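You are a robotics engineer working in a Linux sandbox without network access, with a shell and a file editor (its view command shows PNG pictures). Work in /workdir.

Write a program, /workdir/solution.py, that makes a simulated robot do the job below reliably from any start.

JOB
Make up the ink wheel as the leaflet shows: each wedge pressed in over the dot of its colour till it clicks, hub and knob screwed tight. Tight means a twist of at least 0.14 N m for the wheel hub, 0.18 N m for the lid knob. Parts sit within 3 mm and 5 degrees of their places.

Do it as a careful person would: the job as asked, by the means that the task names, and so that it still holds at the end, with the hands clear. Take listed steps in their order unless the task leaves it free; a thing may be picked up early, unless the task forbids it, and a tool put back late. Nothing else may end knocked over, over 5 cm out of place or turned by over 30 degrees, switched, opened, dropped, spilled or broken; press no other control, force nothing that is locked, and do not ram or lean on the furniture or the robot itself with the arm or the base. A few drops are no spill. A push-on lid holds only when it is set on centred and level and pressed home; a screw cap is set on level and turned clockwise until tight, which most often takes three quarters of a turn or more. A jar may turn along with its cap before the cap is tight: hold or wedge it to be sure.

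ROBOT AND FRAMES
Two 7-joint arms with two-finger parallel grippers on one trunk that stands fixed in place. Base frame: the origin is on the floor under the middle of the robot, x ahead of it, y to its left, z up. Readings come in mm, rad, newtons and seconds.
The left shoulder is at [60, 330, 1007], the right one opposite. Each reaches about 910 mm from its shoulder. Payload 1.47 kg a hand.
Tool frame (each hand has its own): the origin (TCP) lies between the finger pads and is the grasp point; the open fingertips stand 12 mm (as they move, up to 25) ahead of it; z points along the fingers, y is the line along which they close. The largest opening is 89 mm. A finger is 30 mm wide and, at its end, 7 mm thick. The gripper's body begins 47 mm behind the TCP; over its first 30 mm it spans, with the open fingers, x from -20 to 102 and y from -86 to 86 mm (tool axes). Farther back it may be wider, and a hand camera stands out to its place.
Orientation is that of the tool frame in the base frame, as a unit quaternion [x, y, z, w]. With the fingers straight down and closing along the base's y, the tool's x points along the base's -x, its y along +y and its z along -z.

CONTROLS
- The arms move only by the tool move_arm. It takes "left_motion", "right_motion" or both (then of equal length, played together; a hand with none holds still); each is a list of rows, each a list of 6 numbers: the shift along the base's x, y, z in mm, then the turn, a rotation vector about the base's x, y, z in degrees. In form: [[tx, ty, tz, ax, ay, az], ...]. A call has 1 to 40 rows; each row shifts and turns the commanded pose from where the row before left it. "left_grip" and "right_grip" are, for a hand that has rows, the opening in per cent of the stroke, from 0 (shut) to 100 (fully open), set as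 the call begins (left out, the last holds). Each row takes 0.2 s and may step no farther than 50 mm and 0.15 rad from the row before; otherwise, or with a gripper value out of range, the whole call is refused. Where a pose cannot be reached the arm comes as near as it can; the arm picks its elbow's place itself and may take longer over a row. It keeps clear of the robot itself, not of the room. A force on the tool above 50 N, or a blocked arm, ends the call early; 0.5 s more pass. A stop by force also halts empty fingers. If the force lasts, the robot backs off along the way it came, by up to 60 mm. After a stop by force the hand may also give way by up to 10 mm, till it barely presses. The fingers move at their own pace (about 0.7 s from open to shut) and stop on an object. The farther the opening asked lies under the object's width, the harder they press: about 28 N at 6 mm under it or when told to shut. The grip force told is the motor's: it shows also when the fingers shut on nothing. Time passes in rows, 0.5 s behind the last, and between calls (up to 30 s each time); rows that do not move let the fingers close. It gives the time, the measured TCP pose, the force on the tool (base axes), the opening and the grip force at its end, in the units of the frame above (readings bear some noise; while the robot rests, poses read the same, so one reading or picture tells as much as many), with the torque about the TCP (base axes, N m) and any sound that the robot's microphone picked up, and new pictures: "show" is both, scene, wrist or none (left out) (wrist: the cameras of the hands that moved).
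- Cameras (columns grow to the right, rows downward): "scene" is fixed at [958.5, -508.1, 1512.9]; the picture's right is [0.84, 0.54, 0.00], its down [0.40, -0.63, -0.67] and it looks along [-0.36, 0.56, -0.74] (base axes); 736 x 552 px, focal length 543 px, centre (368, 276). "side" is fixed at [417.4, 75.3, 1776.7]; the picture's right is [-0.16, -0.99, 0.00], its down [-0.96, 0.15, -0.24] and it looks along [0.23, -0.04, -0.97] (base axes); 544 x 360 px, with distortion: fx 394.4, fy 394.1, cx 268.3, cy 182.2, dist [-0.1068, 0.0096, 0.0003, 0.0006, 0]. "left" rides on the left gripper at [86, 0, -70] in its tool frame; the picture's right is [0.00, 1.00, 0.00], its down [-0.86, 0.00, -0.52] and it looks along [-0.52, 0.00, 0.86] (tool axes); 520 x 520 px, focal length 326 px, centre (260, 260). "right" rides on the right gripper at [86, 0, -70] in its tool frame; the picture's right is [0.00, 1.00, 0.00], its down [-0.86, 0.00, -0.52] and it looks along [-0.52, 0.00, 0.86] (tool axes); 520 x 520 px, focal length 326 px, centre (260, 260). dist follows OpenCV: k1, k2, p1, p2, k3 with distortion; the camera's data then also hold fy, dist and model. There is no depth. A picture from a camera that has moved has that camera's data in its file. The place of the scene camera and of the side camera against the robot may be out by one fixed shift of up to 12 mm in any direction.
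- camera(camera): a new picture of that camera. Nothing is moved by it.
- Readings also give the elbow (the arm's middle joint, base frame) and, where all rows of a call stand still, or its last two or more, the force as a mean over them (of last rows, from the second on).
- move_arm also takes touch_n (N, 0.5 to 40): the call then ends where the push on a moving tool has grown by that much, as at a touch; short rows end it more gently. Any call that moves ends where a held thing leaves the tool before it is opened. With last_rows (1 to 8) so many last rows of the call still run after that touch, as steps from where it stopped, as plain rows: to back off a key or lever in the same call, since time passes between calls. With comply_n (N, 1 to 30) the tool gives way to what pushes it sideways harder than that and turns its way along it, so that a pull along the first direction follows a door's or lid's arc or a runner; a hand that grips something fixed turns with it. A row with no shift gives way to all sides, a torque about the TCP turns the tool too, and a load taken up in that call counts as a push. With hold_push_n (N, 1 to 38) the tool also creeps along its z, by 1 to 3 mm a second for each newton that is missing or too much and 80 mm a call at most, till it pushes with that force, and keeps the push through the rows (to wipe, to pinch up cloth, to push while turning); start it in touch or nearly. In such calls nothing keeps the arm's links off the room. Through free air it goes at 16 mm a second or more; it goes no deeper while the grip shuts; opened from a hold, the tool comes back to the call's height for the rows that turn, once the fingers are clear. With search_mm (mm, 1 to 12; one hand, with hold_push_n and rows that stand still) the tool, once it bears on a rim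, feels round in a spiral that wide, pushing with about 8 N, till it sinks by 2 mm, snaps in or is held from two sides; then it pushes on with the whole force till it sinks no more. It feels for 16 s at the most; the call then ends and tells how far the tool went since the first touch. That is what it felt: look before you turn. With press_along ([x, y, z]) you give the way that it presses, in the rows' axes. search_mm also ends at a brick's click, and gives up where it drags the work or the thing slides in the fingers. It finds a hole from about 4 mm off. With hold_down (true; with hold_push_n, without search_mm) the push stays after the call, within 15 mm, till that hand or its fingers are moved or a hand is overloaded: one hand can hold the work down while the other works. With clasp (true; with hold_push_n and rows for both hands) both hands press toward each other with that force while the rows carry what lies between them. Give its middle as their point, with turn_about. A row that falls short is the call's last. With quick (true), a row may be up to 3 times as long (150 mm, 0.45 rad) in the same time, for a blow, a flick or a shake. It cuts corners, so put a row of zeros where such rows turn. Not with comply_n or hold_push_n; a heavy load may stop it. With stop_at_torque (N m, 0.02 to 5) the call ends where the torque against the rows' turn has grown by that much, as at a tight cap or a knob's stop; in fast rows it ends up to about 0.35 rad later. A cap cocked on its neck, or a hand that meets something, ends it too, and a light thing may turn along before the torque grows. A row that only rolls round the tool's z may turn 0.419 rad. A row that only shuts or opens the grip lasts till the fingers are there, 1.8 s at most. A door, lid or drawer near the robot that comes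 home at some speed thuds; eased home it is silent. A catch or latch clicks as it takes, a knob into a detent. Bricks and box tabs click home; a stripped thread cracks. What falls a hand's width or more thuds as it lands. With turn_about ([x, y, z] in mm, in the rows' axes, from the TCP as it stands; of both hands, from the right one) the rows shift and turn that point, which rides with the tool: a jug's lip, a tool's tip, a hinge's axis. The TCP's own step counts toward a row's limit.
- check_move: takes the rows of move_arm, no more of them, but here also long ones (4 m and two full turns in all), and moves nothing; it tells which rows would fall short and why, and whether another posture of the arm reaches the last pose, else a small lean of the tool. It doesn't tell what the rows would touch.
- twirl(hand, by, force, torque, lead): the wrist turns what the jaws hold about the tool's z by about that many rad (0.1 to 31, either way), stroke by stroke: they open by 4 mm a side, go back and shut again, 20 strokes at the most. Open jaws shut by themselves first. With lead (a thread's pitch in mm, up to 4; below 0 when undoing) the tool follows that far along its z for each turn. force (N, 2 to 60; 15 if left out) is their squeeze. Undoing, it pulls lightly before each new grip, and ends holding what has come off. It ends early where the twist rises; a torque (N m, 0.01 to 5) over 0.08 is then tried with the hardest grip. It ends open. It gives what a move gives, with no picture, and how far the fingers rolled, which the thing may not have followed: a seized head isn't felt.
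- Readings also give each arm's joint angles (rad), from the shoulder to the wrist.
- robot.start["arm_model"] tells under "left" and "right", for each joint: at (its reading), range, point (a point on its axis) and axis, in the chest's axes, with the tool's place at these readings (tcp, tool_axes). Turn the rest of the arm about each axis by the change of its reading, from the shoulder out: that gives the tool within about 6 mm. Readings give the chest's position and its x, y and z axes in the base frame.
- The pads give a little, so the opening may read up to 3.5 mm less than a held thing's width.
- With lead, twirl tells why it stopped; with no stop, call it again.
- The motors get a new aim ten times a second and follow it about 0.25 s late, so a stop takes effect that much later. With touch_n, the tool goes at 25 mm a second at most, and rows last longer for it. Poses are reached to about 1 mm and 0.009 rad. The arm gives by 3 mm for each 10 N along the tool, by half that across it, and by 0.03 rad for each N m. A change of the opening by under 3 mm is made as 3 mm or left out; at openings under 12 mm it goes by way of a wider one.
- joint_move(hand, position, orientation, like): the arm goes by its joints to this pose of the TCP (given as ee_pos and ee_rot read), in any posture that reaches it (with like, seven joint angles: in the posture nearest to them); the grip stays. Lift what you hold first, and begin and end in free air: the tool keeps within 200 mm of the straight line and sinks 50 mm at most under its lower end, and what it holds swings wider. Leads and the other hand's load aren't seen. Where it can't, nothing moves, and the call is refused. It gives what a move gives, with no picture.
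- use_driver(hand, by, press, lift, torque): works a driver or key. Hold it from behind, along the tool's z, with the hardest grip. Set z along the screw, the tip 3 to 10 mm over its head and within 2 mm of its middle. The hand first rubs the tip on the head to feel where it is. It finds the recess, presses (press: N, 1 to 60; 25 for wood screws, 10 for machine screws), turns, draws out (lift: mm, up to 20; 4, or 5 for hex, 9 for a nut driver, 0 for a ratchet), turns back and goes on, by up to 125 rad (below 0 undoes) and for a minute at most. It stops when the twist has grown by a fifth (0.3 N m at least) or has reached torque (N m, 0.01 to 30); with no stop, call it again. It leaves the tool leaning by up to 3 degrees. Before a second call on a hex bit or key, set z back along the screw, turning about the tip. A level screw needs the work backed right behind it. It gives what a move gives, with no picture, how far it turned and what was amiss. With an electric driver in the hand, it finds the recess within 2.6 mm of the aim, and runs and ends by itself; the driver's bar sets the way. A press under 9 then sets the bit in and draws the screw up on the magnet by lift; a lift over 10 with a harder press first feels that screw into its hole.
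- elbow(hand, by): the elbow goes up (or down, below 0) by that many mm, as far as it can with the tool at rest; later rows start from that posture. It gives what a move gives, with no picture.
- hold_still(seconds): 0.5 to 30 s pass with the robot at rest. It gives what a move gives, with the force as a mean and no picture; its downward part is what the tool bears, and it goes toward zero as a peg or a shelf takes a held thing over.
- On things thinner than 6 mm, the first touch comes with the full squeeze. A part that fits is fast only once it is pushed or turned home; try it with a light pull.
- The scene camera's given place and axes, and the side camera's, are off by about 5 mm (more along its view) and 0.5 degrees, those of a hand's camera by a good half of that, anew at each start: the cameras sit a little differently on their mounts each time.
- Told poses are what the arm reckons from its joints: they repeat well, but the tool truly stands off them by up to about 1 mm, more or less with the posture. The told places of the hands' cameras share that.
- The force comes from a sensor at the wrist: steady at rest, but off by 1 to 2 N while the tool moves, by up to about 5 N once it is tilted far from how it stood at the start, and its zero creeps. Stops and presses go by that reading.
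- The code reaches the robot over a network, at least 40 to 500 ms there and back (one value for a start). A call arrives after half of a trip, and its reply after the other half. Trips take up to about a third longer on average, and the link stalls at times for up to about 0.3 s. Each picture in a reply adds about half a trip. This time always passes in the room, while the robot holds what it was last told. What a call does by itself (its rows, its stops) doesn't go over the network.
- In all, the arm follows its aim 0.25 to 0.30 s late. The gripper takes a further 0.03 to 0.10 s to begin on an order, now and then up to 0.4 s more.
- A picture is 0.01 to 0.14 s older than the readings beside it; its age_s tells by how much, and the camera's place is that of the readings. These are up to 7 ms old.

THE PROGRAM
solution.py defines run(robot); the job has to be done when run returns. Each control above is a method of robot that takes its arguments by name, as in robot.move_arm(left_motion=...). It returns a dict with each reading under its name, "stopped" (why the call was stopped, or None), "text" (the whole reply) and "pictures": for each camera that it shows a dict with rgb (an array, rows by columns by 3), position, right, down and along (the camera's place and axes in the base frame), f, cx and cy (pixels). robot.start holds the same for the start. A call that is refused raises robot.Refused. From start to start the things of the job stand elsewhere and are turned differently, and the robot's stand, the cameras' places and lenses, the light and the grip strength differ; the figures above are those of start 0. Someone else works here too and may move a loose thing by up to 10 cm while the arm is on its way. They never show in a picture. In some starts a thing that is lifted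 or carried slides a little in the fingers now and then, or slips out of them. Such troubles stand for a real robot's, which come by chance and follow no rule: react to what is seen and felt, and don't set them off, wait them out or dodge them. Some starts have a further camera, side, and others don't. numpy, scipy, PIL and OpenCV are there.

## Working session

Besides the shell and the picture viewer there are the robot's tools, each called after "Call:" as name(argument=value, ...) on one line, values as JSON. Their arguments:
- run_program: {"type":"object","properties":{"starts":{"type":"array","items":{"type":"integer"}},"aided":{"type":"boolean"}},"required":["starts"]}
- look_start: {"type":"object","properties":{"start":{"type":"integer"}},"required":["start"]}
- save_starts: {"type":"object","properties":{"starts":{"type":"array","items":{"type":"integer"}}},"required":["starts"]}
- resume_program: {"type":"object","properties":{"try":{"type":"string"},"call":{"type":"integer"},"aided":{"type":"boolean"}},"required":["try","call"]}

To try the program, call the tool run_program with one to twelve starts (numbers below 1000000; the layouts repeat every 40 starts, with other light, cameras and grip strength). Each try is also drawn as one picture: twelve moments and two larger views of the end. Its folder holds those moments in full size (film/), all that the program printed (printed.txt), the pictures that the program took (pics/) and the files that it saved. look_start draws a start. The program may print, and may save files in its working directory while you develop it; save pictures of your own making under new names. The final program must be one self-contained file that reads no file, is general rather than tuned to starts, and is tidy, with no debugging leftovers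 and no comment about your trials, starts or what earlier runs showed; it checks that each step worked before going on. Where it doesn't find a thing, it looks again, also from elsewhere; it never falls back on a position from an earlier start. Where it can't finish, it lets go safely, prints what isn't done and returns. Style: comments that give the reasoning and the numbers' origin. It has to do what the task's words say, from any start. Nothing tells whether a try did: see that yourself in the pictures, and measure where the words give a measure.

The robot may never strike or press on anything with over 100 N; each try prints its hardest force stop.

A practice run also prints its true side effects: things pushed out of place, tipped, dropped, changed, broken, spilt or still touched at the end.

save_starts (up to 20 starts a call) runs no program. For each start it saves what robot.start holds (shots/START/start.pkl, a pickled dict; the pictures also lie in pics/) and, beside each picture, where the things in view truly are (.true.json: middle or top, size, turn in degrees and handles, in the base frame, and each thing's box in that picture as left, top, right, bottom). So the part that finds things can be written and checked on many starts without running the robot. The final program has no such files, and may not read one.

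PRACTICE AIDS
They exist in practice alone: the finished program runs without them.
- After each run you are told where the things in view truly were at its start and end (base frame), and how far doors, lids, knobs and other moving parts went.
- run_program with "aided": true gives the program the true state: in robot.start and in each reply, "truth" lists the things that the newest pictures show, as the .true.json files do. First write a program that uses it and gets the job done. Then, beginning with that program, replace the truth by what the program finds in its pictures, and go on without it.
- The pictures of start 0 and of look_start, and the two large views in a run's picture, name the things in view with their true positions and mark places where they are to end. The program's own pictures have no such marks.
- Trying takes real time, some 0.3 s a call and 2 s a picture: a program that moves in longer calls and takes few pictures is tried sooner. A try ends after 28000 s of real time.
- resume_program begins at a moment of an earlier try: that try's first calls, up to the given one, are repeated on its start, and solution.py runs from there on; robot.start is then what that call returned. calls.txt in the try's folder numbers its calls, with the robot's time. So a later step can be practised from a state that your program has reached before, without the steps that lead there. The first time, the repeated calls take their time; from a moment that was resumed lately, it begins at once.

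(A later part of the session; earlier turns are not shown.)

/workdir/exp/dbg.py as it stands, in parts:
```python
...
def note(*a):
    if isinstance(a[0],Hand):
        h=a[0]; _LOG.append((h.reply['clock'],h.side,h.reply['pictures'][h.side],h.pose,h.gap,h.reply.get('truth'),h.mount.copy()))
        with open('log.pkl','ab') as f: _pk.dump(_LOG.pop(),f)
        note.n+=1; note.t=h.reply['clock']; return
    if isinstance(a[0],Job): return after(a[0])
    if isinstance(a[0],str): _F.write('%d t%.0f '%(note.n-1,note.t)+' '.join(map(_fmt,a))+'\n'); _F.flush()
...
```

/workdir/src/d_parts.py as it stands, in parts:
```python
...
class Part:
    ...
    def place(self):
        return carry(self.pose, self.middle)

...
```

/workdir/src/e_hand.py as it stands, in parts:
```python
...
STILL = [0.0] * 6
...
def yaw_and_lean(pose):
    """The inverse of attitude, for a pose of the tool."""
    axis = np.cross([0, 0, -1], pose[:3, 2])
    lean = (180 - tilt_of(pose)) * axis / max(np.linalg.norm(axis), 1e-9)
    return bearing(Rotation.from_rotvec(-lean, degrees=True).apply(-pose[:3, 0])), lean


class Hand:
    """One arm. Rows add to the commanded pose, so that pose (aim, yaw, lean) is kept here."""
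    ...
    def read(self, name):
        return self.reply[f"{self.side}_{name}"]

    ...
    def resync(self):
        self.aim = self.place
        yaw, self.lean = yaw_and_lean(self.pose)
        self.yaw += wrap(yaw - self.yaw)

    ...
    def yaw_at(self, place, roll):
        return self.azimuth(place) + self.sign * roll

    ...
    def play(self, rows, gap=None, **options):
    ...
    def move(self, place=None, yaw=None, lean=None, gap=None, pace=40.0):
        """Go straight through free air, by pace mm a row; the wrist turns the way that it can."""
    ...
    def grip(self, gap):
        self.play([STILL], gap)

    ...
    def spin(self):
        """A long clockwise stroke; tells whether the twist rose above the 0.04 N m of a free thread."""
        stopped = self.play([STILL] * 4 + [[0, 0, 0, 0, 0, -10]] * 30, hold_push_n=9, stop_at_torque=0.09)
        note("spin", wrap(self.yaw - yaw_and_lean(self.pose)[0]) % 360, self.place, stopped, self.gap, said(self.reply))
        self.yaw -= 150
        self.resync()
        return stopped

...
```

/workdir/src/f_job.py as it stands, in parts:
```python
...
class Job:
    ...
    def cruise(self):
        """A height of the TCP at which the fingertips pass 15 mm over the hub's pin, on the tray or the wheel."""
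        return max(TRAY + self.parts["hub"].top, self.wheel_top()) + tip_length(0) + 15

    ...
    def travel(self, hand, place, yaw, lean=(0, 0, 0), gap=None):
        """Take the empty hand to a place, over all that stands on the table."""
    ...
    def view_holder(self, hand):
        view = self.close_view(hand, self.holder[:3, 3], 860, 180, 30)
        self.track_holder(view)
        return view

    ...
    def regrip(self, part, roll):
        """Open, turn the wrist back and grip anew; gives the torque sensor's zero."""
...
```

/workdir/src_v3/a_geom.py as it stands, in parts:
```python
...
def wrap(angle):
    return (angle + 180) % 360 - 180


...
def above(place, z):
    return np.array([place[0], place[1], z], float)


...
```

```bash
cd /workdir && cat src/a_geom.py src/b_shapes.py src/d_parts.py
```

```text
from collections import namedtuple
from itertools import product

import cv2
import numpy as np
from scipy.optimize import least_squares, linear_sum_assignment
from scipy.spatial.transform import Rotation

TABLE = 750.0
TRAY = 755.0
OPEN = 88.9
SPARE = 8.0


def heading(angle):
    """The level unit vector(s) at this many degrees from +x."""
    a = np.radians(angle)
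    return np.stack([np.cos(a), np.sin(a), 0 * a], -1)


def bearing(v):
    return float(np.degrees(np.arctan2(v[1], v[0])))


def wrap(angle):
    return (angle + 180) % 360 - 180


def frame(place=(0, 0, 0), yaw=0.0, turn=None):
    """A pose as a 4 x 4 matrix, from a place and either a yaw or a Rotation."""
    pose = np.eye(4)
    pose[:3, :3] = (Rotation.from_euler("z", yaw, degrees=True) if turn is None else turn).as_matrix()
    pose[:3, 3] = place
    return pose


def carry(pose, points):
    return np.asarray(points, float) @ pose[:3, :3].T + pose[:3, 3]


def nudged(pose, step):
    """The pose after a shift (mm) and a turn (degrees) about its own axes."""
    return pose @ frame(step[:3], turn=Rotation.from_rotvec(step[3:], degrees=True))


def apart(a, b):
    """The level distance between two places."""
    return float(np.hypot(a[0] - b[0], a[1] - b[1]))


def above(place, z):
    return np.array([place[0], place[1], z], float)


def tilt_of(pose):
    return float(np.degrees(np.arccos(np.clip(pose[2, 2], -1, 1))))


def tip_length(gap):
    """How far the fingertips stand ahead of the TCP; measured by touching the table."""
    return float(np.interp(gap, [0, 24, 38, 46, 60, OPEN], [24.6, 25.7, 24.7, 23.8, 21.4, 12.6]))


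def hand_points(gap):
    """Points on the outside of the hand, in the tool's frame: fingertips, knuckles, body and camera.

    Body and camera are taken to begin 10 mm sooner than they do, as a margin.
    """
    tip = tip_length(gap)
    levels = [(15, gap / 2, tip), (15, gap / 2 + 7, tip), (15, gap / 2 + 16, tip - 20), (20, gap / 2 + 42, -37)]
    return np.array([[x * half, y * side, z] for half, side, z in levels for x in (-1, -0.5, 0, 0.5, 1) for y in (-1, 1)]
                    + [[102, y, -37] for y in (-25, 25)])
# Sizes in mm, measured in close pictures. Heights count from a part's own foot.
POCKET_R = 43.0     # a seated wedge's middle, from the holder's axis
POCKET_Z = 4.6      # the pockets' floor
DOT_R = 47.0
STUD_TOP = 18.6
WEDGE_TOP = 20.0
WEDGE_WIDTH = 38.0  # across its two parallel faces


def circle(radius, centre=(0, 0), sides=24):
    return centre + radius * heading(np.arange(sides) * 360 / sides)[:, :2]


def trapezium(inset=0.0):
    """A wedge's outline; x points to its broad end and its flanks slope by 20 degrees."""
    x = WEDGE_WIDTH / 2 - inset
    narrow, broad = 14.0 - inset / np.cos(np.radians(20)) + np.tan(np.radians(20)) * np.array([-x, x])
    return np.array([[-x, -narrow], [x, -broad], [x, broad], [-x, narrow]])


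class Shape:
    """A part as the cameras see it: points along its edges, and convex solids that hide edges."""

    def __init__(self, points=(), tangents=(), solids=()):
        self.points = np.reshape(points, (-1, 3))
        self.tangents = np.reshape(tangents, (-1, 3))
        self.solids = list(solids)

    def __add__(self, other):
        return Shape(np.r_[self.points, other.points], np.r_[self.tangents, other.tangents],
                     self.solids + other.solids)

    def at(self, pose):
        return Shape(carry(pose, self.points), self.tangents @ pose[:3, :3].T,
                     [planes @ np.linalg.inv(pose) for planes in self.solids])

    def hides(self, points, eye):
        """Which of the lines of sight from these points to the eye pass through a solid."""
        hidden = np.zeros(len(points), bool)
        for planes in self.solids:
            height = points @ planes[:, :3].T + planes[:, 3]
            slope = (eye - points) @ planes[:, :3].T
            crossing = -height / np.where(np.abs(slope) < 1e-9, 1e-9, slope)
            enters = np.where(slope < 0, crossing, 0).max(1).clip(0)
            hidden |= enters < np.where(slope >= 0, crossing, 1).min(1)
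        return hidden


def line(a, b, spacing=2.5):
    a, b = np.array(a, float), np.array(b, float)
    length = np.linalg.norm(b - a)
    count = max(1, int(length / spacing))
    share = (np.arange(count)[:, None] + 1) / (count + 1)
    return Shape(a + share * (b - a), np.tile((b - a) / length, (count, 1)))


def polygon(outline, z):
    return sum((line([*a, z], [*b, z]) for a, b in zip(outline, np.roll(outline, -1, 0))), Shape())


def ring(radius, z, centre=(0, 0), count=24):
    angles = np.arange(count) * 360 / count
    return Shape([*centre, z] + radius * heading(angles), heading(angles + 90))


def solid(outline, low, high):
    """An upright prism, 0.15 mm undersize so that it doesn't hide the edges on its near side."""
    outline = np.array(outline, float)
    normals = (np.roll(outline, -1, 0) - outline)[:, ::-1] * [1, -1]
    normals /= np.linalg.norm(normals, axis=1, keepdims=True)
    planes = np.c_[normals, np.zeros(len(outline)), -(normals * outline).sum(1)]
    return Shape(solids=[np.r_[planes, [[0, 0, 1, -high], [0, 0, -1, low]]] + [0, 0, 0, 0.15]])


def box(x, y, z):
    (a, b), (c, d) = sorted(x), sorted(y)
    return solid([[a, c], [b, c], [b, d], [a, d]], *z)


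def drum(radius, low, high, count=36):
    return ring(radius, high, count=count) + solid(circle(radius), low, high)


def pocket(index):
    """Where the wedge of this index sits, in the holder's frame: red is on x, the rest clockwise."""
    return frame(POCKET_R * heading(-40.0 * index) + [0, 0, POCKET_Z], -40.0 * index)


def wedge_shape():
    body, pad = trapezium(), trapezium(0.9)
    shape = polygon(pad, WEDGE_TOP) + polygon(body, 17) + polygon(body, 0.5) + solid(body, 0.5, 17) + solid(pad, 16, WEDGE_TOP)
    return sum((line([*corner, 1], [*corner, 17]) for corner in trapezium(0.1)), shape)


def holder_shape(filled=()):
    shape = ring(70, 12.2, count=72) + drum(3, 8, STUD_TOP, 12)
    shape += solid(circle(25, sides=9), 0, 8.3).at(frame(yaw=20))
    for index in range(9):
        sector = (line([62.4, -21, 12.2], [62.4, 21, 12.2], 4) + line([23.5, -7, 8.3], [23.5, 7, 8.3])
                  + ring(9.5, 4.6, (DOT_R, 0), 18) + ring(11, 4.6, (DOT_R, 0), 18)
                  + box((62.4, 66), (-23, 23), (0, 12.2)))
        divider = box((25, 66), (-1.1, 1.1), (0, 10.3))
        for y in (-1.1, 1.1):
            divider += line([27, y, 10.3], [64, y, 10.3], 4)
        shape += (sector + divider.at(frame(yaw=20))).at(frame(yaw=-40 * index))
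    return sum((WEDGE.at(pocket(index)) for index in filled), shape)


def fingers_shape(gap):
    """The fingers and their links in the tool's frame, as far as they stand in the camera's way."""
    shape, tip = Shape(), tip_length(gap)
    for side in (1, -1):
        inner = side * (gap / 2 - 0.5)
        shape += box((-10, 10), (inner, inner + side * 9), (0, tip + 1))
        shape += box((-16, 16), (inner, inner + side * 16), (-50, tip - 6))
        shape += box((-20, 20), (inner, inner + side * 45), (-50, tip - 35))
    return shape


WEDGE = wedge_shape()
HUB = (drum(22.5, 0.6, 14.5) + ring(22.5, 0.6, count=36) + ring(3.5, 0.6, count=10) + drum(11.05, 14, 27.6, 24)
       + ring(2, 52.5, count=8) + solid(circle(3), 27, 51))
LID = drum(14.7, 23, 35) + ring(14.7, 23) + ring(3.75, 35, count=16) + ring(72, 20, count=36)
LID_PLATE = solid(circle(72), 0, 23)  # clear, so it is in the fingers' way but not in the camera's
KNOB = drum(13.6, 0, 14.3) + ring(13.6, 0, count=36) + ring(3, 0, count=10)
# Tones of the inks in the order of their dots, clockwise; measured on wedges in daylight and shade.
INKS = {"red": (2.09, -0.19, -1.35), "orange": (1.27, -1.56, -1.2), "yellow": (0.35, -2.36, -0.95),
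        "green": (-1.2, -1.18, -1.35), "teal": (-1.71, 0.02, -1.2), "blue": (-0.66, 1.24, -1.25),
        "purple": (0.7, 1.33, -1.25), "pink": (1.03, 0.35, -0.8), "brown": (0.62, -0.48, -1.45)}
LEAFLET = ("yellow", "orange", "red", "blue", "teal", "green", "brown", "pink", "purple")
WHITE, BLACK = (0.05, -0.1, -0.7), (-0.05, 0.0, -1.8)

# A way to pinch a part: the middle between two faces, the line of closing, the width, how far
# the faces reach from that middle along x, y and z, and the height that the fingers must stay above.
Hold = namedtuple("Hold", "middle line width reach floor", defaults=[-np.inf])
# One use of a hold: the tool's pose in the part's frame, the width, and how far it is from the best use.
Grip = namedtuple("Grip", "tool width flaw", defaults=[0])


def tipped(angle, about):
    return Rotation.from_rotvec(angle * heading(about), degrees=True)


def faces(view, pose, point, normal):
    """Whether a view looks at a face of a part from over 17 degrees above that face."""
    sight = carry(np.linalg.inv(pose), view.eye) - point
    return sight @ normal > 0.3 * np.linalg.norm(sight) and view.shows(carry(pose, [point]))[0]


def pad_missing(views, pose):
    """Whether a wedge that seems to stand about level at this pose is in truth upside down.

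    The pad is 2.5 times darker than the body. So the sides' upper edge is on average no brighter than
    their middle, and upside down about twice as bright. A white sheen leaves the channels' spread alone.
    """
    corners, steps = trapezium(), []
    for view, (a, b) in product(views, zip(corners, np.roll(corners, -1, 0))):
        if faces(view, pose, [*(a + b) / 2, 15], heading(bearing(b - a) - 90)):
            edge, middle = (view.colour(carry(pose, [[*point, z] for point in np.linspace(a, b, 12)[2:-2] for z in heights]))
                            for heights in (range(18, 23), range(12, 16)))
            steps.append(np.log((np.ptp(edge) + 1e-4) / (np.ptp(middle) + 1e-4)))
    note("pad", np.sort(steps))
    return tilt_of(pose) < 40 and len(steps) > 1 and np.mean(steps) > 0.25


def hole_shows(views, pose):
    """Whether the end of the knob that seems to be its top at this pose has the hole, which is quite black."""
    hole, rest = (carry(pose, ring(radius, 14.3).points) for radius in (1.2, 7))
    shares = [view.colour(hole).sum() / (view.colour(rest).sum() + 1e-5) for view in views if faces(view, pose, [0, 0, 14.3], [0, 0, 1])]
    note("hole", np.array(shares))
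    return min(shares, default=1) < 0.25


class Part:
    """A loose part. For work it is pinched along its x, width apart, with the fingertips at height tip.

    seat is the height of its foot on the finished wheel, perch the same when it stands on the pin's top.
    """

    def __init__(self, name, shape, colours, face, radius, top, width, tip, holds, rests,
                 overturned=None, index=None, seat=None, perch=None, torque=None, screw_tip=None):
        self.name, self.shape, self.colours, self.face = name, shape, colours, face.points
        self.radius, self.top, self.width, self.tip = radius, top, width, tip
        self.holds, self.rests, self.overturned, self.index = holds, rests, overturned, index
        self.seat, self.perch, self.torque, self.screw_tip = seat, perch, torque, screw_tip
        self.round = index is None
        self.upright = [frame(yaw=yaw) for yaw in ([0] if self.round else range(0, 360, 8))]
        self.middle = np.array([0, 0, shape.points[:, 2].mean()])
        self.hull = np.r_[shape.points, shape.points * [1, 1, 0], [[0, 0, top]]]
        self.pose = None  # how it was last seen
        self.home = None  # a flat, free place within reach to put it down on

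    @property
    def place(self):
        return carry(self.pose, self.middle)

    def span(self, pose):
        """The heights of the part's lowest and highest point, were it at this pose."""
        heights = carry(pose, self.hull)[:, 2]
        return heights.min(), heights.max()

    def matches(self, light, tolerance=None):
        """Which lights are of the part's colours and of no other ink."""
        tones = tone(light)
        near = unlikeness(tones, self.colours).min(-1) < (tolerance or (0.65 if self.round else 0.9))
        return near & (self.round or unlikeness(tones, list(INKS.values())).argmin(-1) == self.index)

    def cover(self, view, pose):
        """The share of the part's top face that has its colour, were it at this pose."""
        points = carry(pose, self.face)
        return float(np.mean(self.matches(view.sample(view.project(points)), 0.65) & view.shows(points)))

    def fill(self, view, pose):
        """The same for all that lies just inside its edges."""
        points = carry(pose, self.middle + 0.85 * (self.shape.points - self.middle))
        points = points[self.shape.at(pose).hides(points, view.eye)]
        return float(np.mean(self.matches(view.sample(view.project(points))) & view.shows(points)))

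    def spans(self, shift, turn):
        """The bounds for a fit that leaves the part free in every way that shows."""
        return {0: shift, 1: shift, 2: 2 * shift, 3: turn, 4: turn, **({} if self.round else {5: turn})}

    def sightings(self, view, areas, count):
        """Likely places of the part in a view, as (score, pose), the best first.

        Each area is a place on the ground that the part may stand on, and a radius.
        """
        places, found = [], []
        for around, radius in areas:
            z = around[2] + self.face[:, 2].mean()
            places += [above(place, around[2]) for place in patches(view, self.colours, around, radius, z, count)]
            if self.round:
                # White on the grey trays is a poor patch, but a circle is quickly matched everywhere.
                places += [pose[:3, 3] for pose in spot(view, self.shape, around, radius, self.upright, count)]
        for place in places:
            pose = spot(view, self.shape, place, 18, self.upright)[0]
            pose, agreement = fit([view], self.shape, pose, {0: 2, 1: 2, 2: 6} if self.round else {0: 2, 1: 2, 5: 5, 2: 6})
            found.append((agreement * self.cover(view, pose) ** 2, pose))
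        return sorted(found, key=lambda sighting: -sighting[0])

    def puzzle_out(self, views, around, grounds, others):
        """The score and pose of a part that may lie any way up, on ground at one of these heights.

        The first view is from straight above.
        """
        shape, found = self.shape.at(frame(-self.middle)), []

        def judged(pose, agreement):
            sunk = self.span(pose)[0] < TABLE - 3
            return (not sunk) * agreement * np.mean([self.fill(view, pose) for view in views]), pose

        for ground, rest in product(grounds, self.rests):
            stances = [frame(yaw=yaw) @ frame(turn=rest) for yaw in range(0, 360, 8)]
            middle = above(around, ground - rest.apply(self.hull - self.middle)[:, 2].min())
            pose = spot(views[0], shape, middle, 22, stances, matches=self.matches)[0]
            # It may lie on other things, so it is first sought along the line of sight.
            sight = frame(pose[:3, 3], turn=Rotation.align_vectors([pose[:3, 3] - views[0].eye], [[0, 0, 1]])[0])
            stance = np.linalg.inv(sight) @ pose
            sight, _ = fit(views, shape.at(stance), sight, {2: 16, 0: 2, 1: 2}, others)
            found.append(judged(*fit(views, self.shape, sight @ stance @ frame(-self.middle), self.spans(1.5, 8), others)))
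        # Either way up its outline is much the same, so the best are tried both ways, in two rounds.
        turned_over = frame(self.middle, turn=tipped(180, 0)) @ frame(-self.middle)
        for count, shift in ((5, 2.5), (2, 1)):
            found.sort(key=lambda entry: -entry[0])
            found += [judged(*fit(views, self.shape, pose @ way, self.spans(shift, 4), others))
                      for _, pose in found[:count] for way in (np.eye(4), turned_over)]
        score, pose = max(found, key=lambda entry: entry[0])
        if self.overturned:
            other, _ = fit(views, self.shape, pose @ turned_over, self.spans(1.5, 3), others)
            if tilt_of(pose) > 140:
                pose, other = other, pose
            if self.overturned(views, pose):
                pose = other
        return score, pose

    def working_grip(self, side):
        """The grip from straight above, with the camera looking toward side."""
        return Grip(frame([0, 0, self.tip + tip_length(self.width)], turn=attitude(side)), self.width)

    def grips(self, pose):
        """All grips on the part at this pose for which the hand leans by under 45 degrees."""
        for hold, flip, swing in product(self.holds, (0, 180), range(0, 360, 6)):
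            turn = (Rotation.align_vectors([hold.line], [[0, 1, 0]])[0]
                    * Rotation.from_euler("zy", [flip, swing], degrees=True)).as_matrix()
            if (pose[:3, :3] @ turn)[2, 2] > -0.7:
                continue
            # The tips go at least 3 mm over the edge of the faces, and rather 8.
            edge = np.linalg.norm(turn[:, 2] * hold.reach)
            for overlap, aside in product((8, 5.5, 3), (0, -8, 8)):
                tool = frame(hold.middle + turn @ [aside, 0, overlap - edge - tip_length(hold.width)])
                tool[:3, :3] = turn
                if carry(tool, hand_points(hold.width))[:, 2].min() > hold.floor:
                    yield Grip(tool, hold.width, 3 * (8 - overlap) + abs(aside) + abs(hold.width - self.width) ** 0.1 * 10)

    def righting(self, grip):
        """The least tilt with which the part can be set down in this grip, as a Rotation.

        The hand has to stay off the ground. It leans by up to 40 degrees, or by up to 65 if that is
        needed to bring the tilt down to 40: from under 50 each part falls onto its foot.
        """
        back = -grip.tool[:3, 2]
        axis, full = bearing(back) - 90, np.degrees(np.arccos(np.clip(back[2], -1, 1)))
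        angles = np.arange(max(0, full - 65, min(40, full - 40)), full + 3, 3)
        ups = np.cos(np.radians(angles))[:, None] * [0, 0, 1] + np.sin(np.radians(angles))[:, None] * heading(axis + 90)
        points = carry(grip.tool, hand_points(grip.width + 7))
        clear = (points @ ups.T).min(0) > (self.hull @ ups.T).min(0) + 2
        return tipped(angles[clear.argmax() if clear.any() else -1], axis)


def all_parts():
    # A wedge is held by its parallel faces, by a flank and the corner across from it, or by top and foot.
    holds = [Hold((0, 0, 8.5), (1, 0, 0), WEDGE_WIDTH, (0, 7, 11.5)), Hold((3, 0, 10), (0, 0, 1), WEDGE_TOP, (14, 14, 0))]
    holds += [Hold((8.8, -3.7 * side, 8.5), heading(110 * side), 39.3, (0, 0, 9)) for side in (1, -1)]
    # It rests on its foot, an end or a flank, or leans on something; the leans are about 20 degrees apart.
    rests = [tipped(0, 0)] + [tipped(90, about) for about in (90, -90, -20, -160)]
    rests += [tipped(angle, about) for angle, step in ((20, 60), (42, 36), (65, 30)) for about in range(0, 360, step)]
    face = polygon(trapezium(3), 19) + polygon(trapezium(8), 19)
    parts = {}
    for index, (name, pad) in enumerate(INKS.items()):
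        # The body is of a purer and brighter colour than the pad.
        body = np.multiply(pad, [1.3, 1.3, 1]) + [0, 0, 0.2]
        parts[name] = Part(f"{name} wedge", WEDGE, [pad, body], face, 28, WEDGE_TOP, WEDGE_WIDTH, 12, holds, rests,
                           pad_missing, index)

    def all_round(low, high, width, floor=-np.inf):
        return [Hold((0, 0, (low + high) / 2), heading(angle), width, (0, 0, (high - low) / 2), floor) for angle in range(0, 180, 15)]

    rests = [tipped(angle, 0) for angle in range(0, 181, 10)]
    parts["hub"] = Part("wheel hub", HUB, [WHITE], ring(18, 16) + ring(7, 27), 23, 52.5, 21.6, 18.8,
                        all_round(16.5, 28, 21.6, 17) + all_round(0, 16, 44.5), rests[:14],
                        seat=8.7, perch=STUD_TOP, torque=0.14, screw_tip=22.3)
    parts["lid"] = Part("lid", LID, [WHITE], ring(11, 35) + ring(7, 35), 72, 35, 29.6, 24.5,
                        all_round(23, 35, 29.6, 23), rests[:5], seat=16, perch=38.5)
    parts["knob"] = Part("lid knob", KNOB, [BLACK], ring(10, 14) + ring(7, 10), 14, 17.2, 27.3, 4,
                         all_round(0, 14.3, 27.3), rests, hole_shows, seat=51, perch=61.3, torque=0.18, screw_tip=5.5)
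    return parts
```

```bash
cd /workdir && cat src/c_vision.py; cat build.py
```

```text
class View:
    """One picture of a hand's camera. mount is that camera's error of place and axes."""

    def __init__(self, picture, tool, gap, mount):
        # Blur mixes light, not pixel values, so edges are true only with the gamma undone.
        self.light = (picture["rgb"].astype(np.float32) / 255) ** 2.2
        self.told = np.eye(4)
        self.told[:3] = np.transpose([picture[name] for name in ("right", "down", "along", "position")])
        self.focal, self.centre = picture["f"], np.array([picture["cx"], picture["cy"]]) - 0.5
        self.tool, self.fingers = tool, fingers_shape(gap).at(tool)
        self.remount(mount)

    def remount(self, mount):
        self.pose = nudged(self.told, mount)
        self.eye = self.pose[:3, 3]

    def project(self, points):
        v = (points - self.eye) @ self.pose[:3, :3]
        return self.centre + self.focal * v[..., :2] / np.maximum(v[..., 2:], 1)

    def onto(self, points, z):
        """Where the lines of sight through these points meet the level plane at height z."""
        return self.eye + (points - self.eye) * (z - self.eye[2]) / (points[..., 2:] - self.eye[2])

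    def shows(self, points):
        """Which points are in the picture, clear of the fingers and of the gripper's body."""
        u, v = self.project(points).T
        height, width = self.light.shape[:2]
        inside = (u > 4) & (u < width - 5) & (v > 4) & (v < 0.92 * height)
        return inside & ~self.fingers.hides(points, self.eye)

    def sample(self, pixels):
        flat = pixels.reshape(len(pixels), -1, 2).astype(np.float32)
        light = cv2.remap(self.light, flat, None, cv2.INTER_CUBIC, borderMode=cv2.BORDER_REPLICATE)
        return light.clip(0).reshape(*pixels.shape[:-1], 3)

    def colour(self, points):
        """The median light of these points."""
        return np.median(self.sample(self.project(points)), 0)

    def plan(self, low, high, z, grain):
        """The level plane at height z as a map, its grid of places, and which of them are seen."""
        x, y = np.meshgrid(np.arange(low[0], high[0], grain), np.arange(low[1], high[1], grain), indexing="ij")
        grid = np.stack([x, y, np.full_like(x, z)], -1)
        return self.sample(self.project(grid)), grid, self.shows(grid.reshape(-1, 3)).reshape(x.shape)


def contrast(a, b):
    """How far two lights differ, plainly and as a share of 0..1 that is alike in light and shade.

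    A change of brightness alone counts a third, since shadows make such edges too.
    """
    step, level = a - b, (a + b) / 2 + 0.004
    size = np.linalg.norm(level, axis=-1)
    shade = (step * level).sum(-1) / size
    plain = np.sqrt(np.maximum((step ** 2).sum(-1) - 0.89 * shade ** 2, 0))
    return plain, plain / (plain + 0.06 * size + 0.001)


class Edges:
    """The edge points of a shape that a view should show, and the contrast met across each."""

    def __init__(self, view, shape, pose, reach, others=Shape()):
        placed = shape.at(pose)
        seen = view.shows(placed.points) & ~(placed + others).hides(placed.points, view.eye)
        self.view, self.points = view, shape.points[seen]
        self.pixels = view.project(placed.points[seen])
        along = view.project(placed.points[seen] + 0.1 * placed.tangents[seen]) - self.pixels
        along /= np.linalg.norm(along, axis=1, keepdims=True) + 1e-9
        self.normals = along[:, ::-1] * [1, -1]
        self.middle = int(2 * reach)
        across = np.arange(-self.middle - 2, self.middle + 3)[:, None] / 2
        if seen.any():
            cuts = self.pixels[:, None] + across * self.normals[:, None]
            light = sum(view.sample(cuts + s * along[:, None]) for s in (-1.5, 0, 1.5)) / 3
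        else:
            light = np.zeros((0, len(across), 3))
        self.plain, self.share = contrast(light[:, 4:], light[:, :-4])

    def shift(self, pose):
        """How many pixels each point moves across its edge if the shape takes this pose."""
        return ((self.view.project(carry(pose, self.points)) - self.pixels) * self.normals).sum(1)

    def peaks(self):
        """Where each point's edge truly runs (px across it), and a weight: 0 where there is none."""
        rows = np.arange(len(self.points))
        best = self.plain.argmax(1)
        inner = best.clip(1, 2 * self.middle - 1)
        a, b, c = (self.plain[rows, inner + k] for k in (-1, 0, 1))
        offset = (inner - self.middle + ((a - c) / (2 * (a - 2 * b + c) - 1e-9)).clip(-1, 1)) / 2
        return offset, np.where(best == inner, self.share[rows, inner], 0)


def moved(pose, axes, amounts):
    return nudged(pose, np.asarray(amounts) @ np.eye(6)[list(axes)])


def rates_of(found, pose, axes):
    """Pixels that each edge point moves per mm or degree, a column for each axis."""
    return np.transpose([np.concatenate([edges.shift(moved(pose, [axis], [0.1])) for edges in found])
                         for axis in axes]) * 10


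def search(views, shape, pose, spans, others):
    """The pose, within spans of the one given, that lays the most edges on contrast."""
    rates = rates_of([Edges(view, shape, pose, 1, others) for view in views], pose, spans)
    if len(rates) < 12:
        return pose
    travel = np.abs(rates).max(0) * list(spans.values()) + 1e-6
    share = np.concatenate([Edges(view, shape, pose, np.ceil(travel.sum()) + 1, others).share for view in views])
    # Steps of about a pixel; where that would make over 17 of them, the contrast is smeared to suit.
    counts = np.minimum(np.ceil(travel), 8).astype(int)
    share = cv2.GaussianBlur(share ** 2, (0, 1), max(1, 0.8 * max(travel / counts)))
    ranges = [np.linspace(-span, span, 2 * count + 1) for span, count in zip(spans.values(), counts)]
    trials = np.stack(np.meshgrid(*ranges), -1).reshape(-1, len(spans))
    columns = np.rint(share.shape[1] // 2 + 2 * trials @ rates.T).astype(int)
    return moved(pose, spans, trials[share[np.arange(len(share)), columns].sum(1).argmax()])


def fit(views, shape, pose, spans, others=Shape()):
    """A shape's pose and how well it agrees with the views (0..1).

    spans tells how far from the pose given to seek: {axis: mm or degrees}, where the axes 0 to 2
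    are shifts and 3 to 5 are turns, all in the shape's own frame.
    """
    middle = frame(shape.points.mean(0))
    shape, pose, axes = shape.at(np.linalg.inv(middle)), pose @ middle, list(spans)
    for scale in (1, 0.4):
        for first in range(0, len(axes), 3):
            pose = search(views, shape, pose, {axis: scale * spans[axis] for axis in axes[first:first + 3]}, others)
    for reach in (2, 1.5, 1.5):
        found = [Edges(view, shape, pose, reach, others) for view in views]
        offset, weight = np.concatenate([edges.peaks() for edges in found], 1)
        if np.count_nonzero(weight) < 12:
            return pose @ np.linalg.inv(middle), 0.0
        rates, amounts = rates_of(found, pose, axes), np.zeros(len(axes))
        for _ in range(6):
            # Cauchy weights: an edge that is 0.5 px off counts half.
            pull = rates.T * weight ** 2 / (1 + ((rates @ amounts - offset) / 0.5) ** 2)
            amounts = np.linalg.solve(pull @ rates + 0.01 * np.eye(len(axes)), pull @ offset)
        pose = moved(pose, axes, amounts)
    return pose @ np.linalg.inv(middle), float(np.mean(weight * (np.abs(rates @ amounts - offset) < 0.8)))


def edge_field(light):
    """A map's edges as vectors of doubled angle: alike for both senses, opposed when crossing."""
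    light = cv2.GaussianBlur(light, (0, 0), 0.7)
    level = light + 0.004
    size = np.linalg.norm(level, axis=-1, keepdims=True)
    dx, dy = (step - 0.67 * level * (step * level).sum(-1, keepdims=True) / size ** 2
              for step in np.gradient(light, axis=(0, 1)))
    xx, yy, xy = ((a * b).sum(-1) for a, b in ((dx, dx), (dy, dy), (dx, dy)))
    field = np.stack([xx - yy, 2 * xy], -1) / ((xx + yy)[..., None] + (0.03 * size + 0.0005) ** 2)
    return cv2.GaussianBlur(field.astype(np.float32), (0, 0), 0.9)


def summits(score, count, spacing):
    """The cells of a map's highest values, at least spacing cells apart."""
    score, cells = score.astype(np.float32), []
    for _ in range(count):
        i, j = np.unravel_index(score.argmax(), score.shape)
        cells.append((i, j))
        cv2.circle(score, (int(j), int(i)), int(spacing), -1.0, -1)
    return cells


def spot(view, shape, around, radius, stances, count=1, matches=None):
    """The likeliest poses of a shape within radius of a place, found by matching its edges.

    stances are the poses to try, told from that place. matches, if given, tells which lights
    are of the shape's colour; the score then grows with their share just inside its edges.
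    """
    around = np.asarray(around, float)
    z = around[2] + shape.points[:, 2].mean()
    grain = max(1.0, 1.3 * (view.eye[2] - z) / view.focal)
    half = int((np.linalg.norm(shape.points, axis=1).max() + 15) / grain)
    reach = (int(radius / grain) + half) * grain
    light, grid, seen = view.plan(around - reach, around + reach + grain / 2, z, grain)
    field = edge_field(light) * seen[..., None]
    colour = None if matches is None else (matches(light) & seen).astype(np.float32)
    scores = []
    for stance in stances:
        placed = shape.at(frame(around) @ stance)
        free = ~placed.hides(placed.points, view.eye)
        start, end = (view.onto(points[free], z) for points in (placed.points, placed.points + placed.tangents))
        cells = np.rint((start - around)[:, :2] / grain + half).astype(int).clip(0, 2 * half)
        doubled = 2 * np.arctan2(*(end - start).T[1::-1])
        template = np.zeros((2 * half + 1, 2 * half + 1, 2), np.float32)
        np.add.at(template, tuple(cells.T), -np.c_[np.cos(doubled), np.sin(doubled)])
        scores.append(cv2.matchTemplate(field, template, cv2.TM_CCORR) / len(cells))
        if matches is not None:
            inside = np.zeros(template.shape[:2], np.float32)
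            np.add.at(inside, tuple(np.rint(0.85 * cells + 0.15 * cells.mean(0)).astype(int).T), 1 / len(cells))
            scores[-1] *= cv2.matchTemplate(colour, inside, cv2.TM_CCORR) ** 2
    which = np.argmax(scores, 0)
    return [frame(above(grid[i + half, j + half], around[2])) @ stances[which[i, j]]
            for i, j in summits(np.max(scores, 0), count, 20 / grain)]


def tone(light):
    """Colour as ln(red / green), ln(blue / green) and, with less weight, ln(brightness)."""
    log = np.log(light + 0.002)
    return np.stack([log[..., 0] - log[..., 1], log[..., 2] - log[..., 1], 0.4 * log.mean(-1)], -1)


def unlikeness(tones, colours):
    """How far each tone is from each of some colours, along a new last axis."""
    return np.linalg.norm(tones[..., None, :] - colours, axis=-1)


def patches(view, colours, around, radius, z, count):
    """Places at height z where a patch of one of these tones stands out from nearly all its surround."""
    around, grain = np.asarray(around, float), 2.0
    light, grid, seen = view.plan(around - radius - 34, around + radius + 34, z, grain)
    tones = cv2.GaussianBlur(tone(light), (0, 0), 1.5)
    # 34 mm is beyond the outline of any patch sought, seen from its middle.
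    shifts = np.rint(34 / grain * heading(np.arange(0, 360, 45.0))[:, :2]).astype(int)
    steps = np.sort([np.linalg.norm(tones - np.roll(tones, shift, (0, 1)), axis=-1) for shift in shifts], 0)[1]
    score = np.exp(-unlikeness(tones, colours).min(-1) ** 2 / 0.4) * steps / (steps + 0.3) * seen
    score = cv2.GaussianBlur(score, (0, 0), 2.5) * (np.abs(grid - around)[..., :2].max(-1) <= radius)
    return [grid[cell] for cell in summits(score, count, 25 / grain) if score[cell] > 0.1]


def mount_error(views, shape, poses):
    """The camera's mount error that makes all views agree on one pose of the shape on the table.

    poses are the shape's poses as fitted in each view.
    """
    marks = []
    for view, pose in zip(views, poses):
        edges = Edges(view, shape, pose, 1.5)
        offset, weight = edges.peaks()
        marks.append((edges, edges.pixels + offset[:, None] * edges.normals, weight))
    first = frame(above(poses[0][:3, 3], TABLE), bearing(poses[0][:, 0]))

    def misfit(x):
        pose, errors = moved(first, (0, 1, 5), x[6:9]), []
        for (edges, pixels, weight), stray in zip(marks, x[9:].reshape(-1, 3)):
            edges.view.remount(x[:6])
            found = edges.view.project(carry(pose, edges.points) + stray)
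            errors.append(weight * ((found - pixels) * edges.normals).sum(1))
        # The pulls toward zero: mounts spread by 3 mm and 0.3 degrees, told poses stray by 0.2 mm.
        return np.concatenate(errors + [x[:6] / [3, 3, 3, 0.3, 0.3, 0.3], x[9:] / 0.2])

    return least_squares(misfit, np.zeros(9 + 3 * len(views))).x[:6]
import sys,glob,re
parts=sorted(glob.glob('src/*.py'))
txt='\n\n'.join(open(p).read().strip('\n')+'\n' for p in parts)
if len(sys.argv)>1:
    for m in sys.argv[1:]: txt+='\n\n'+open(m).read()
else:
    txt=''.join(l for l in txt.splitlines(True) if not l.strip().startswith('note('))
open('solution.py','w').write(txt)
print(len(txt.splitlines()),'lines')
```

```bash
cd /workdir && cat exp/dbg.py && cat > exp/e13.py <<'EOF'
LEAFLET=()
def yaws(R):
    Y={t['name']:t.get('yaw',np.nan) for t in R.reply.get('truth',[])}
    h=Y.get('round pad holder',np.nan); hub=Y.get('wheel hub',np.nan); k=Y.get('lid knob',np.nan)
    return 'holder %.0f hub-holder %.0f knob-hub %.0f  hand-knob %.0f hand-hub %.0f'%(h,wrap(hub-h),wrap(k-hub),wrap(yaw_and_lean(R.pose)[0]-k),wrap(yaw_and_lean(R.pose)[0]-hub))
def tighten(self,push,torque,zero,n=12,step=3):
    self.play([STILL]*6,hold_push_n=push,show='wrist'); start=self.place[2]; tw=[0]; y0=yaw_and_lean(self.pose)[0]
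    note('-- push',push,'zero',zero,'T',self.read('torque')[2]-zero,self.gap,yaws(self))
    while len(tw)<=n and max(tw)<torque and self.place[2]>start-2:
        self.play([[0,0,0,0,0,-1]]*step,hold_push_n=push); tw.append(self.read('torque')[2]-zero)
    self.play([STILL],show='wrist')
    note('   ',np.array(tw),'dz',self.place[2]-start,self.gap,yaws(self))
    self.resync(); return max(tw)
Hand.tighten=tighten
def screw(self,part):
    hand = self.right
    self.view_holder(hand)
    over = above(self.holder[:3, 3], self.cruise())
    self.travel(hand, over, hand.yaw_at(over, 30), gap=part.width + 9)
    pushes, snug, twist = [11, 12, 13, 14, 15, 16, 14, 18] if part.name=='lid knob' else [11,12,13], False, 0
    for _ in range(18):
        roll = hand.roll(hand.aim, hand.yaw)
        zero = self.regrip(part, 120 + (roll-120)%90 if snug else 30)
        if snug:
            twist = max(twist, hand.tighten(pushes[0], 0.34, zero))
            snug = twist > 0.1
            pushes = pushes[snug:]
        else:
            snug = hand.spin()
        if not pushes:
            break
    hand.grip(part.width + 9)
    hand.resync()
    hand.move(hand.aim + [0, 0, 30], pace=6)
Job.screw_on=screw
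EOF
python3 build.py exp/dbg.py exp/e13.py
```

```text
import pickle as _pk
np.set_printoptions(suppress=True,precision=2,linewidth=200)
_LOG=[]; _F=open('notes.txt','w')
def said(r): return [l[:60] for l in r['text'].split('\n') if not l.startswith(('left_','right_','chest','clock','left j','right j')) and 'as much as was asked' not in l]
def _fmt(a):
    if isinstance(a,np.ndarray) and a.shape==(4,4): return str(np.r_[a[:3,3],bearing(a[:,0])])
    if isinstance(a,(float,np.floating)): return '%.2f'%a
    return str(a)
def note(*a):
    if isinstance(a[0],Hand):
        h=a[0]; _LOG.append((h.reply['clock'],h.side,h.reply['pictures'][h.side],h.pose,h.gap,h.reply.get('truth'),h.mount.copy()))
        with open('log.pkl','ab') as f: _pk.dump(_LOG.pop(),f)
        note.n+=1; note.t=h.reply['clock']; return
    if isinstance(a[0],Job): return after(a[0])
    if isinstance(a[0],str): _F.write('%d t%.0f '%(note.n-1,note.t)+' '.join(map(_fmt,a))+'\n'); _F.flush()
note.n=0; note.t=0
_print=print
def print(*a): _print(*a); note('PRINT',*a)
def after(job): pass
_ANG=[90,50,10,-30,-70,-110,-150,170,130]
def true_load(hand,part,expected):
    T=[t for t in hand.reply.get('truth') or [] if t['name']==('ink wedge' if not part.round else {'wheel hub':'wheel hub','lid':'wheel lid','lid knob':'lid knob'}[part.name])]
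    if not T: return ''
    t=min(T,key=lambda t:np.linalg.norm(t['centre']-expected[:3,3]-[0,0,10])); c=np.array(t['centre'],float)
    if not part.round:
        P=carry(frame(yaw=_ANG[part.index]),np.c_[trapezium(),np.zeros(4)]); c=c-carry(frame(yaw=t['yaw']),(P.max(0)+P.min(0))/2)
    c[2]-=t['size'][2]/2
    return 'true %s tilt %s'%(carry(np.linalg.inv(expected),c),t['tilt'])
_TN={'wheel hub':'wheel hub','lid':'wheel lid','lid knob':'lid knob'}
def true_near(hand,part,pose):
    T=[t for t in hand.reply.get('truth') or [] if t['name']==_TN.get(part.name,'ink wedge')]
    if not T: return ''
    c=carry(pose,part.middle); t=min(T,key=lambda t:np.linalg.norm(t['centre']-c))
    return 'TRUE tilt %s off %.0f'%(t['tilt'],np.linalg.norm(t['centre']-c))
1649 lines
```

Call:
run_program(starts=[1,12,24], aided=true)

```text
start 1: the program ran to its end; ended at 739 s after 393 calls; force stops 0; side effects: none; picture: runs/029_start1/film.png
truly, at the start (base frame, mm): round pad holder middle [615.0, -38.0, 759.0], turned -96.0 degrees; ink wedge middle [551.0, 262.0, 765.0], turned -100.0 degrees; ink wedge middle [638.0, 221.0, 765.0], turned -55.0 degrees; ink wedge middle [541.0, 137.0, 765.0], turned -10.0 degrees; ink wedge middle [648.0, 341.0, 765.0], turned 20.0 degrees; ink wedge middle [626.0, 104.0, 765.0], turned 65.0 degrees; ink wedge middle [541.0, 203.0, 765.0], turned -70.0 degrees; ink wedge middle [630.0, 282.0, 765.0], turned -40.0 degrees; ink wedge middle [555.0, 328.0, 765.0], turned 5.0 degrees; ink wedge middle [619.0, 159.0, 765.0], turned 50.0 degrees; wheel lid middle [613.0, -343.0, 773.0], turned -89.0 degrees; wheel hub middle [656.0, -219.0, 781.0], turned -59.0 degrees; lid knob middle [582.0, -166.0, 764.0],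 turned 79.0 degrees; ink wedge tray middle [590.0, 230.0, 755.0], turned -95.0 degrees; lid tray middle [612.0, -308.0, 755.0], turned -89.0 degrees
truly, at the end (base frame, mm): round pad holder middle [621.0, -33.0, 759.0], turned 72.0 degrees; ink wedge middle [551.0, 262.0, 765.0], turned -100.0 degrees; ink wedge middle [638.0, 221.0, 765.0], turned -55.0 degrees; ink wedge middle [541.0, 137.0, 765.0], turned -10.0 degrees; ink wedge middle [648.0, 341.0, 765.0], turned 20.0 degrees; ink wedge middle [626.0, 104.0, 765.0], turned 65.0 degrees; ink wedge middle [541.0, 203.0, 765.0], turned -70.0 degrees; ink wedge middle [630.0, 282.0, 765.0], turned -40.0 degrees; ink wedge middle [555.0, 328.0, 765.0], turned 5.0 degrees; ink wedge middle [619.0, 159.0, 765.0], turned 50.0 degrees; wheel lid middle [621.0, -34.0, 783.0], turned -119.0 degrees; wheel hub middle [621.0, -33.0, 786.0], turned -174.0 degrees; lid knob middle [621.0, -33.0, 810.0], turned 9.0 degrees; lid tray middle [612.0, -308.0, 755.0], turned -89.0 degrees; ink wedge tray middle [590.0, 230.0, 755.0], turned -95.0 degrees; rocker blotter middle [780.0, -465.0, 778.0], turned -84.0 degrees
The ink wheel is made up.

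start 12: the program ran to its end; ended at 713 s after 406 calls; force stops 0; side effects: none; picture: runs/029_start12/film.png
truly, at the start (base frame, mm): round pad holder middle [633.0, -32.0, 759.0], turned -74.0 degrees; ink wedge middle [481.0, 300.0, 765.0], turned -95.0 degrees; ink wedge middle [572.0, 267.0, 765.0], turned -50.0 degrees; ink wedge middle [483.0, 175.0, 765.0], turned -5.0 degrees; ink wedge middle [571.0, 388.0, 765.0], turned 25.0 degrees; ink wedge middle [570.0, 150.0, 765.0], turned 70.0 degrees; ink wedge middle [477.0, 241.0, 765.0], turned -65.0 degrees; ink wedge middle [559.0, 327.0, 765.0], turned -35.0 degrees; ink wedge middle [492.0, 401.0, 765.0], turned -85.0 degrees; ink wedge middle [559.0, 204.0, 765.0], turned 55.0 degrees; wheel lid middle [534.0, -405.0, 773.0], turned 179.0 degrees; wheel hub middle [608.0, -214.0, 781.0], turned -48.0 degrees; lid knob middle [520.0, -264.0, 764.0], turned 62.0 degrees; ink wedge tray middle [524.0, 272.0, 755.0], turned -90.0 degrees; lid tray middle [561.0, -346.0, 755.0], turned -94.0 degrees; ink wheel leaflet middle [880.0, -45.0, 943.0], turned -90.0 degrees
truly, at the end (base frame, mm): round pad holder middle [639.0, -27.0, 759.0], turned 108.0 degrees; ink wedge middle [481.0, 300.0, 765.0], turned -95.0 degrees; ink wedge middle [572.0, 267.0, 765.0], turned -50.0 degrees; ink wedge middle [483.0, 175.0, 765.0], turned -5.0 degrees; ink wedge middle [571.0, 388.0, 765.0], turned 25.0 degrees; ink wedge middle [570.0, 150.0, 765.0], turned 70.0 degrees; ink wedge middle [477.0, 241.0, 765.0], turned -65.0 degrees; ink wedge middle [559.0, 327.0, 765.0], turned -35.0 degrees; ink wedge middle [492.0, 401.0, 765.0], turned -85.0 degrees; ink wedge middle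 [559.0, 204.0, 765.0], turned 55.0 degrees; wheel lid middle [639.0, -27.0, 783.0], turned -177.0 degrees; wheel hub middle [639.0, -27.0, 786.0], turned -150.0 degrees; lid knob middle [639.0, -27.0, 810.0], turned 30.0 degrees; lid tray middle [561.0, -346.0, 755.0], turned -94.0 degrees; ink wedge tray middle [524.0, 272.0, 755.0], turned -90.0 degrees; rocker blotter middle [730.0, -465.0, 778.0], turned -84.0 degrees
The ink wheel is made up.

start 24: the program ran to its end; ended at 742 s after 403 calls; force stops 0; side effects: none; picture: runs/029_start24/film.png
truly, at the start (base frame, mm): round pad holder middle [551.0, 76.0, 759.0], turned -100.0 degrees; ink wedge middle [483.0, 404.0, 765.0], turned 9.0 degrees; ink wedge middle [611.0, 378.0, 765.0], turned -38.0 degrees; ink wedge middle [541.0, 238.0, 765.0], turned 12.0 degrees; ink wedge middle [585.0, 496.0, 765.0], turned 37.0 degrees; ink wedge middle [633.0, 262.0, 765.0], turned 82.0 degrees; ink wedge middle [522.0, 333.0, 765.0], turned -53.0 degrees; ink wedge middle [586.0, 434.0, 765.0], turned -23.0 degrees; ink wedge middle [487.0, 492.0, 765.0], turned -15.0 degrees; ink wedge middle [610.0, 314.0, 765.0], turned 67.0 degrees; wheel lid middle [555.0, -303.0, 773.0], turned 37.0 degrees; wheel hub middle [564.0, -104.0, 781.0], turned -170.0 degrees; lid knob middle [464.0, -117.0, 764.0], turned -105.0 degrees; ink wedge tray middle [562.0, 373.0, 755.0], turned -78.0 degrees; lid tray middle [537.0, -235.0, 755.0], turned -96.0 degrees; invoice middle [805.0, -175.0, 750.0], its own corners [[696.0, -107.0, 750.0], [704.0, -255.0, 750.0], [914.0, -244.0, 750.0], [906.0, -96.0, 750.0]], 100% lying open
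truly, at the end (base frame, mm): round pad holder middle [557.0, 81.0, 759.0], turned 79.0 degrees; ink wedge middle [483.0, 404.0, 765.0], turned 9.0 degrees; ink wedge middle [611.0, 378.0, 765.0], turned -38.0 degrees; ink wedge middle [541.0, 238.0, 765.0], turned 12.0 degrees; ink wedge middle [585.0, 496.0, 765.0], turned 37.0 degrees; ink wedge middle [633.0, 262.0, 765.0], turned 82.0 degrees; ink wedge middle [522.0, 333.0, 765.0], turned -53.0 degrees; ink wedge middle [586.0, 434.0, 765.0], turned -23.0 degrees; ink wedge middle [487.0, 492.0, 765.0], turned -15.0 degrees; ink wedge middle [610.0, 314.0, 765.0], turned 67.0 degrees; wheel lid middle [557.0, 81.0, 783.0], turned 36.0 degrees; wheel hub middle [557.0, 81.0, 786.0], turned 85.0 degrees; lid knob middle [557.0, 81.0, 810.0], turned -152.0 degrees; ink wedge tray middle [562.0, 373.0, 755.0], turned -78.0 degrees; lid tray middle [538.0, -234.0, 755.0], turned -96.0 degrees; rocker blotter middle [730.0, -365.0, 778.0], turned -84.0 degrees
The ink wheel is made up.
```

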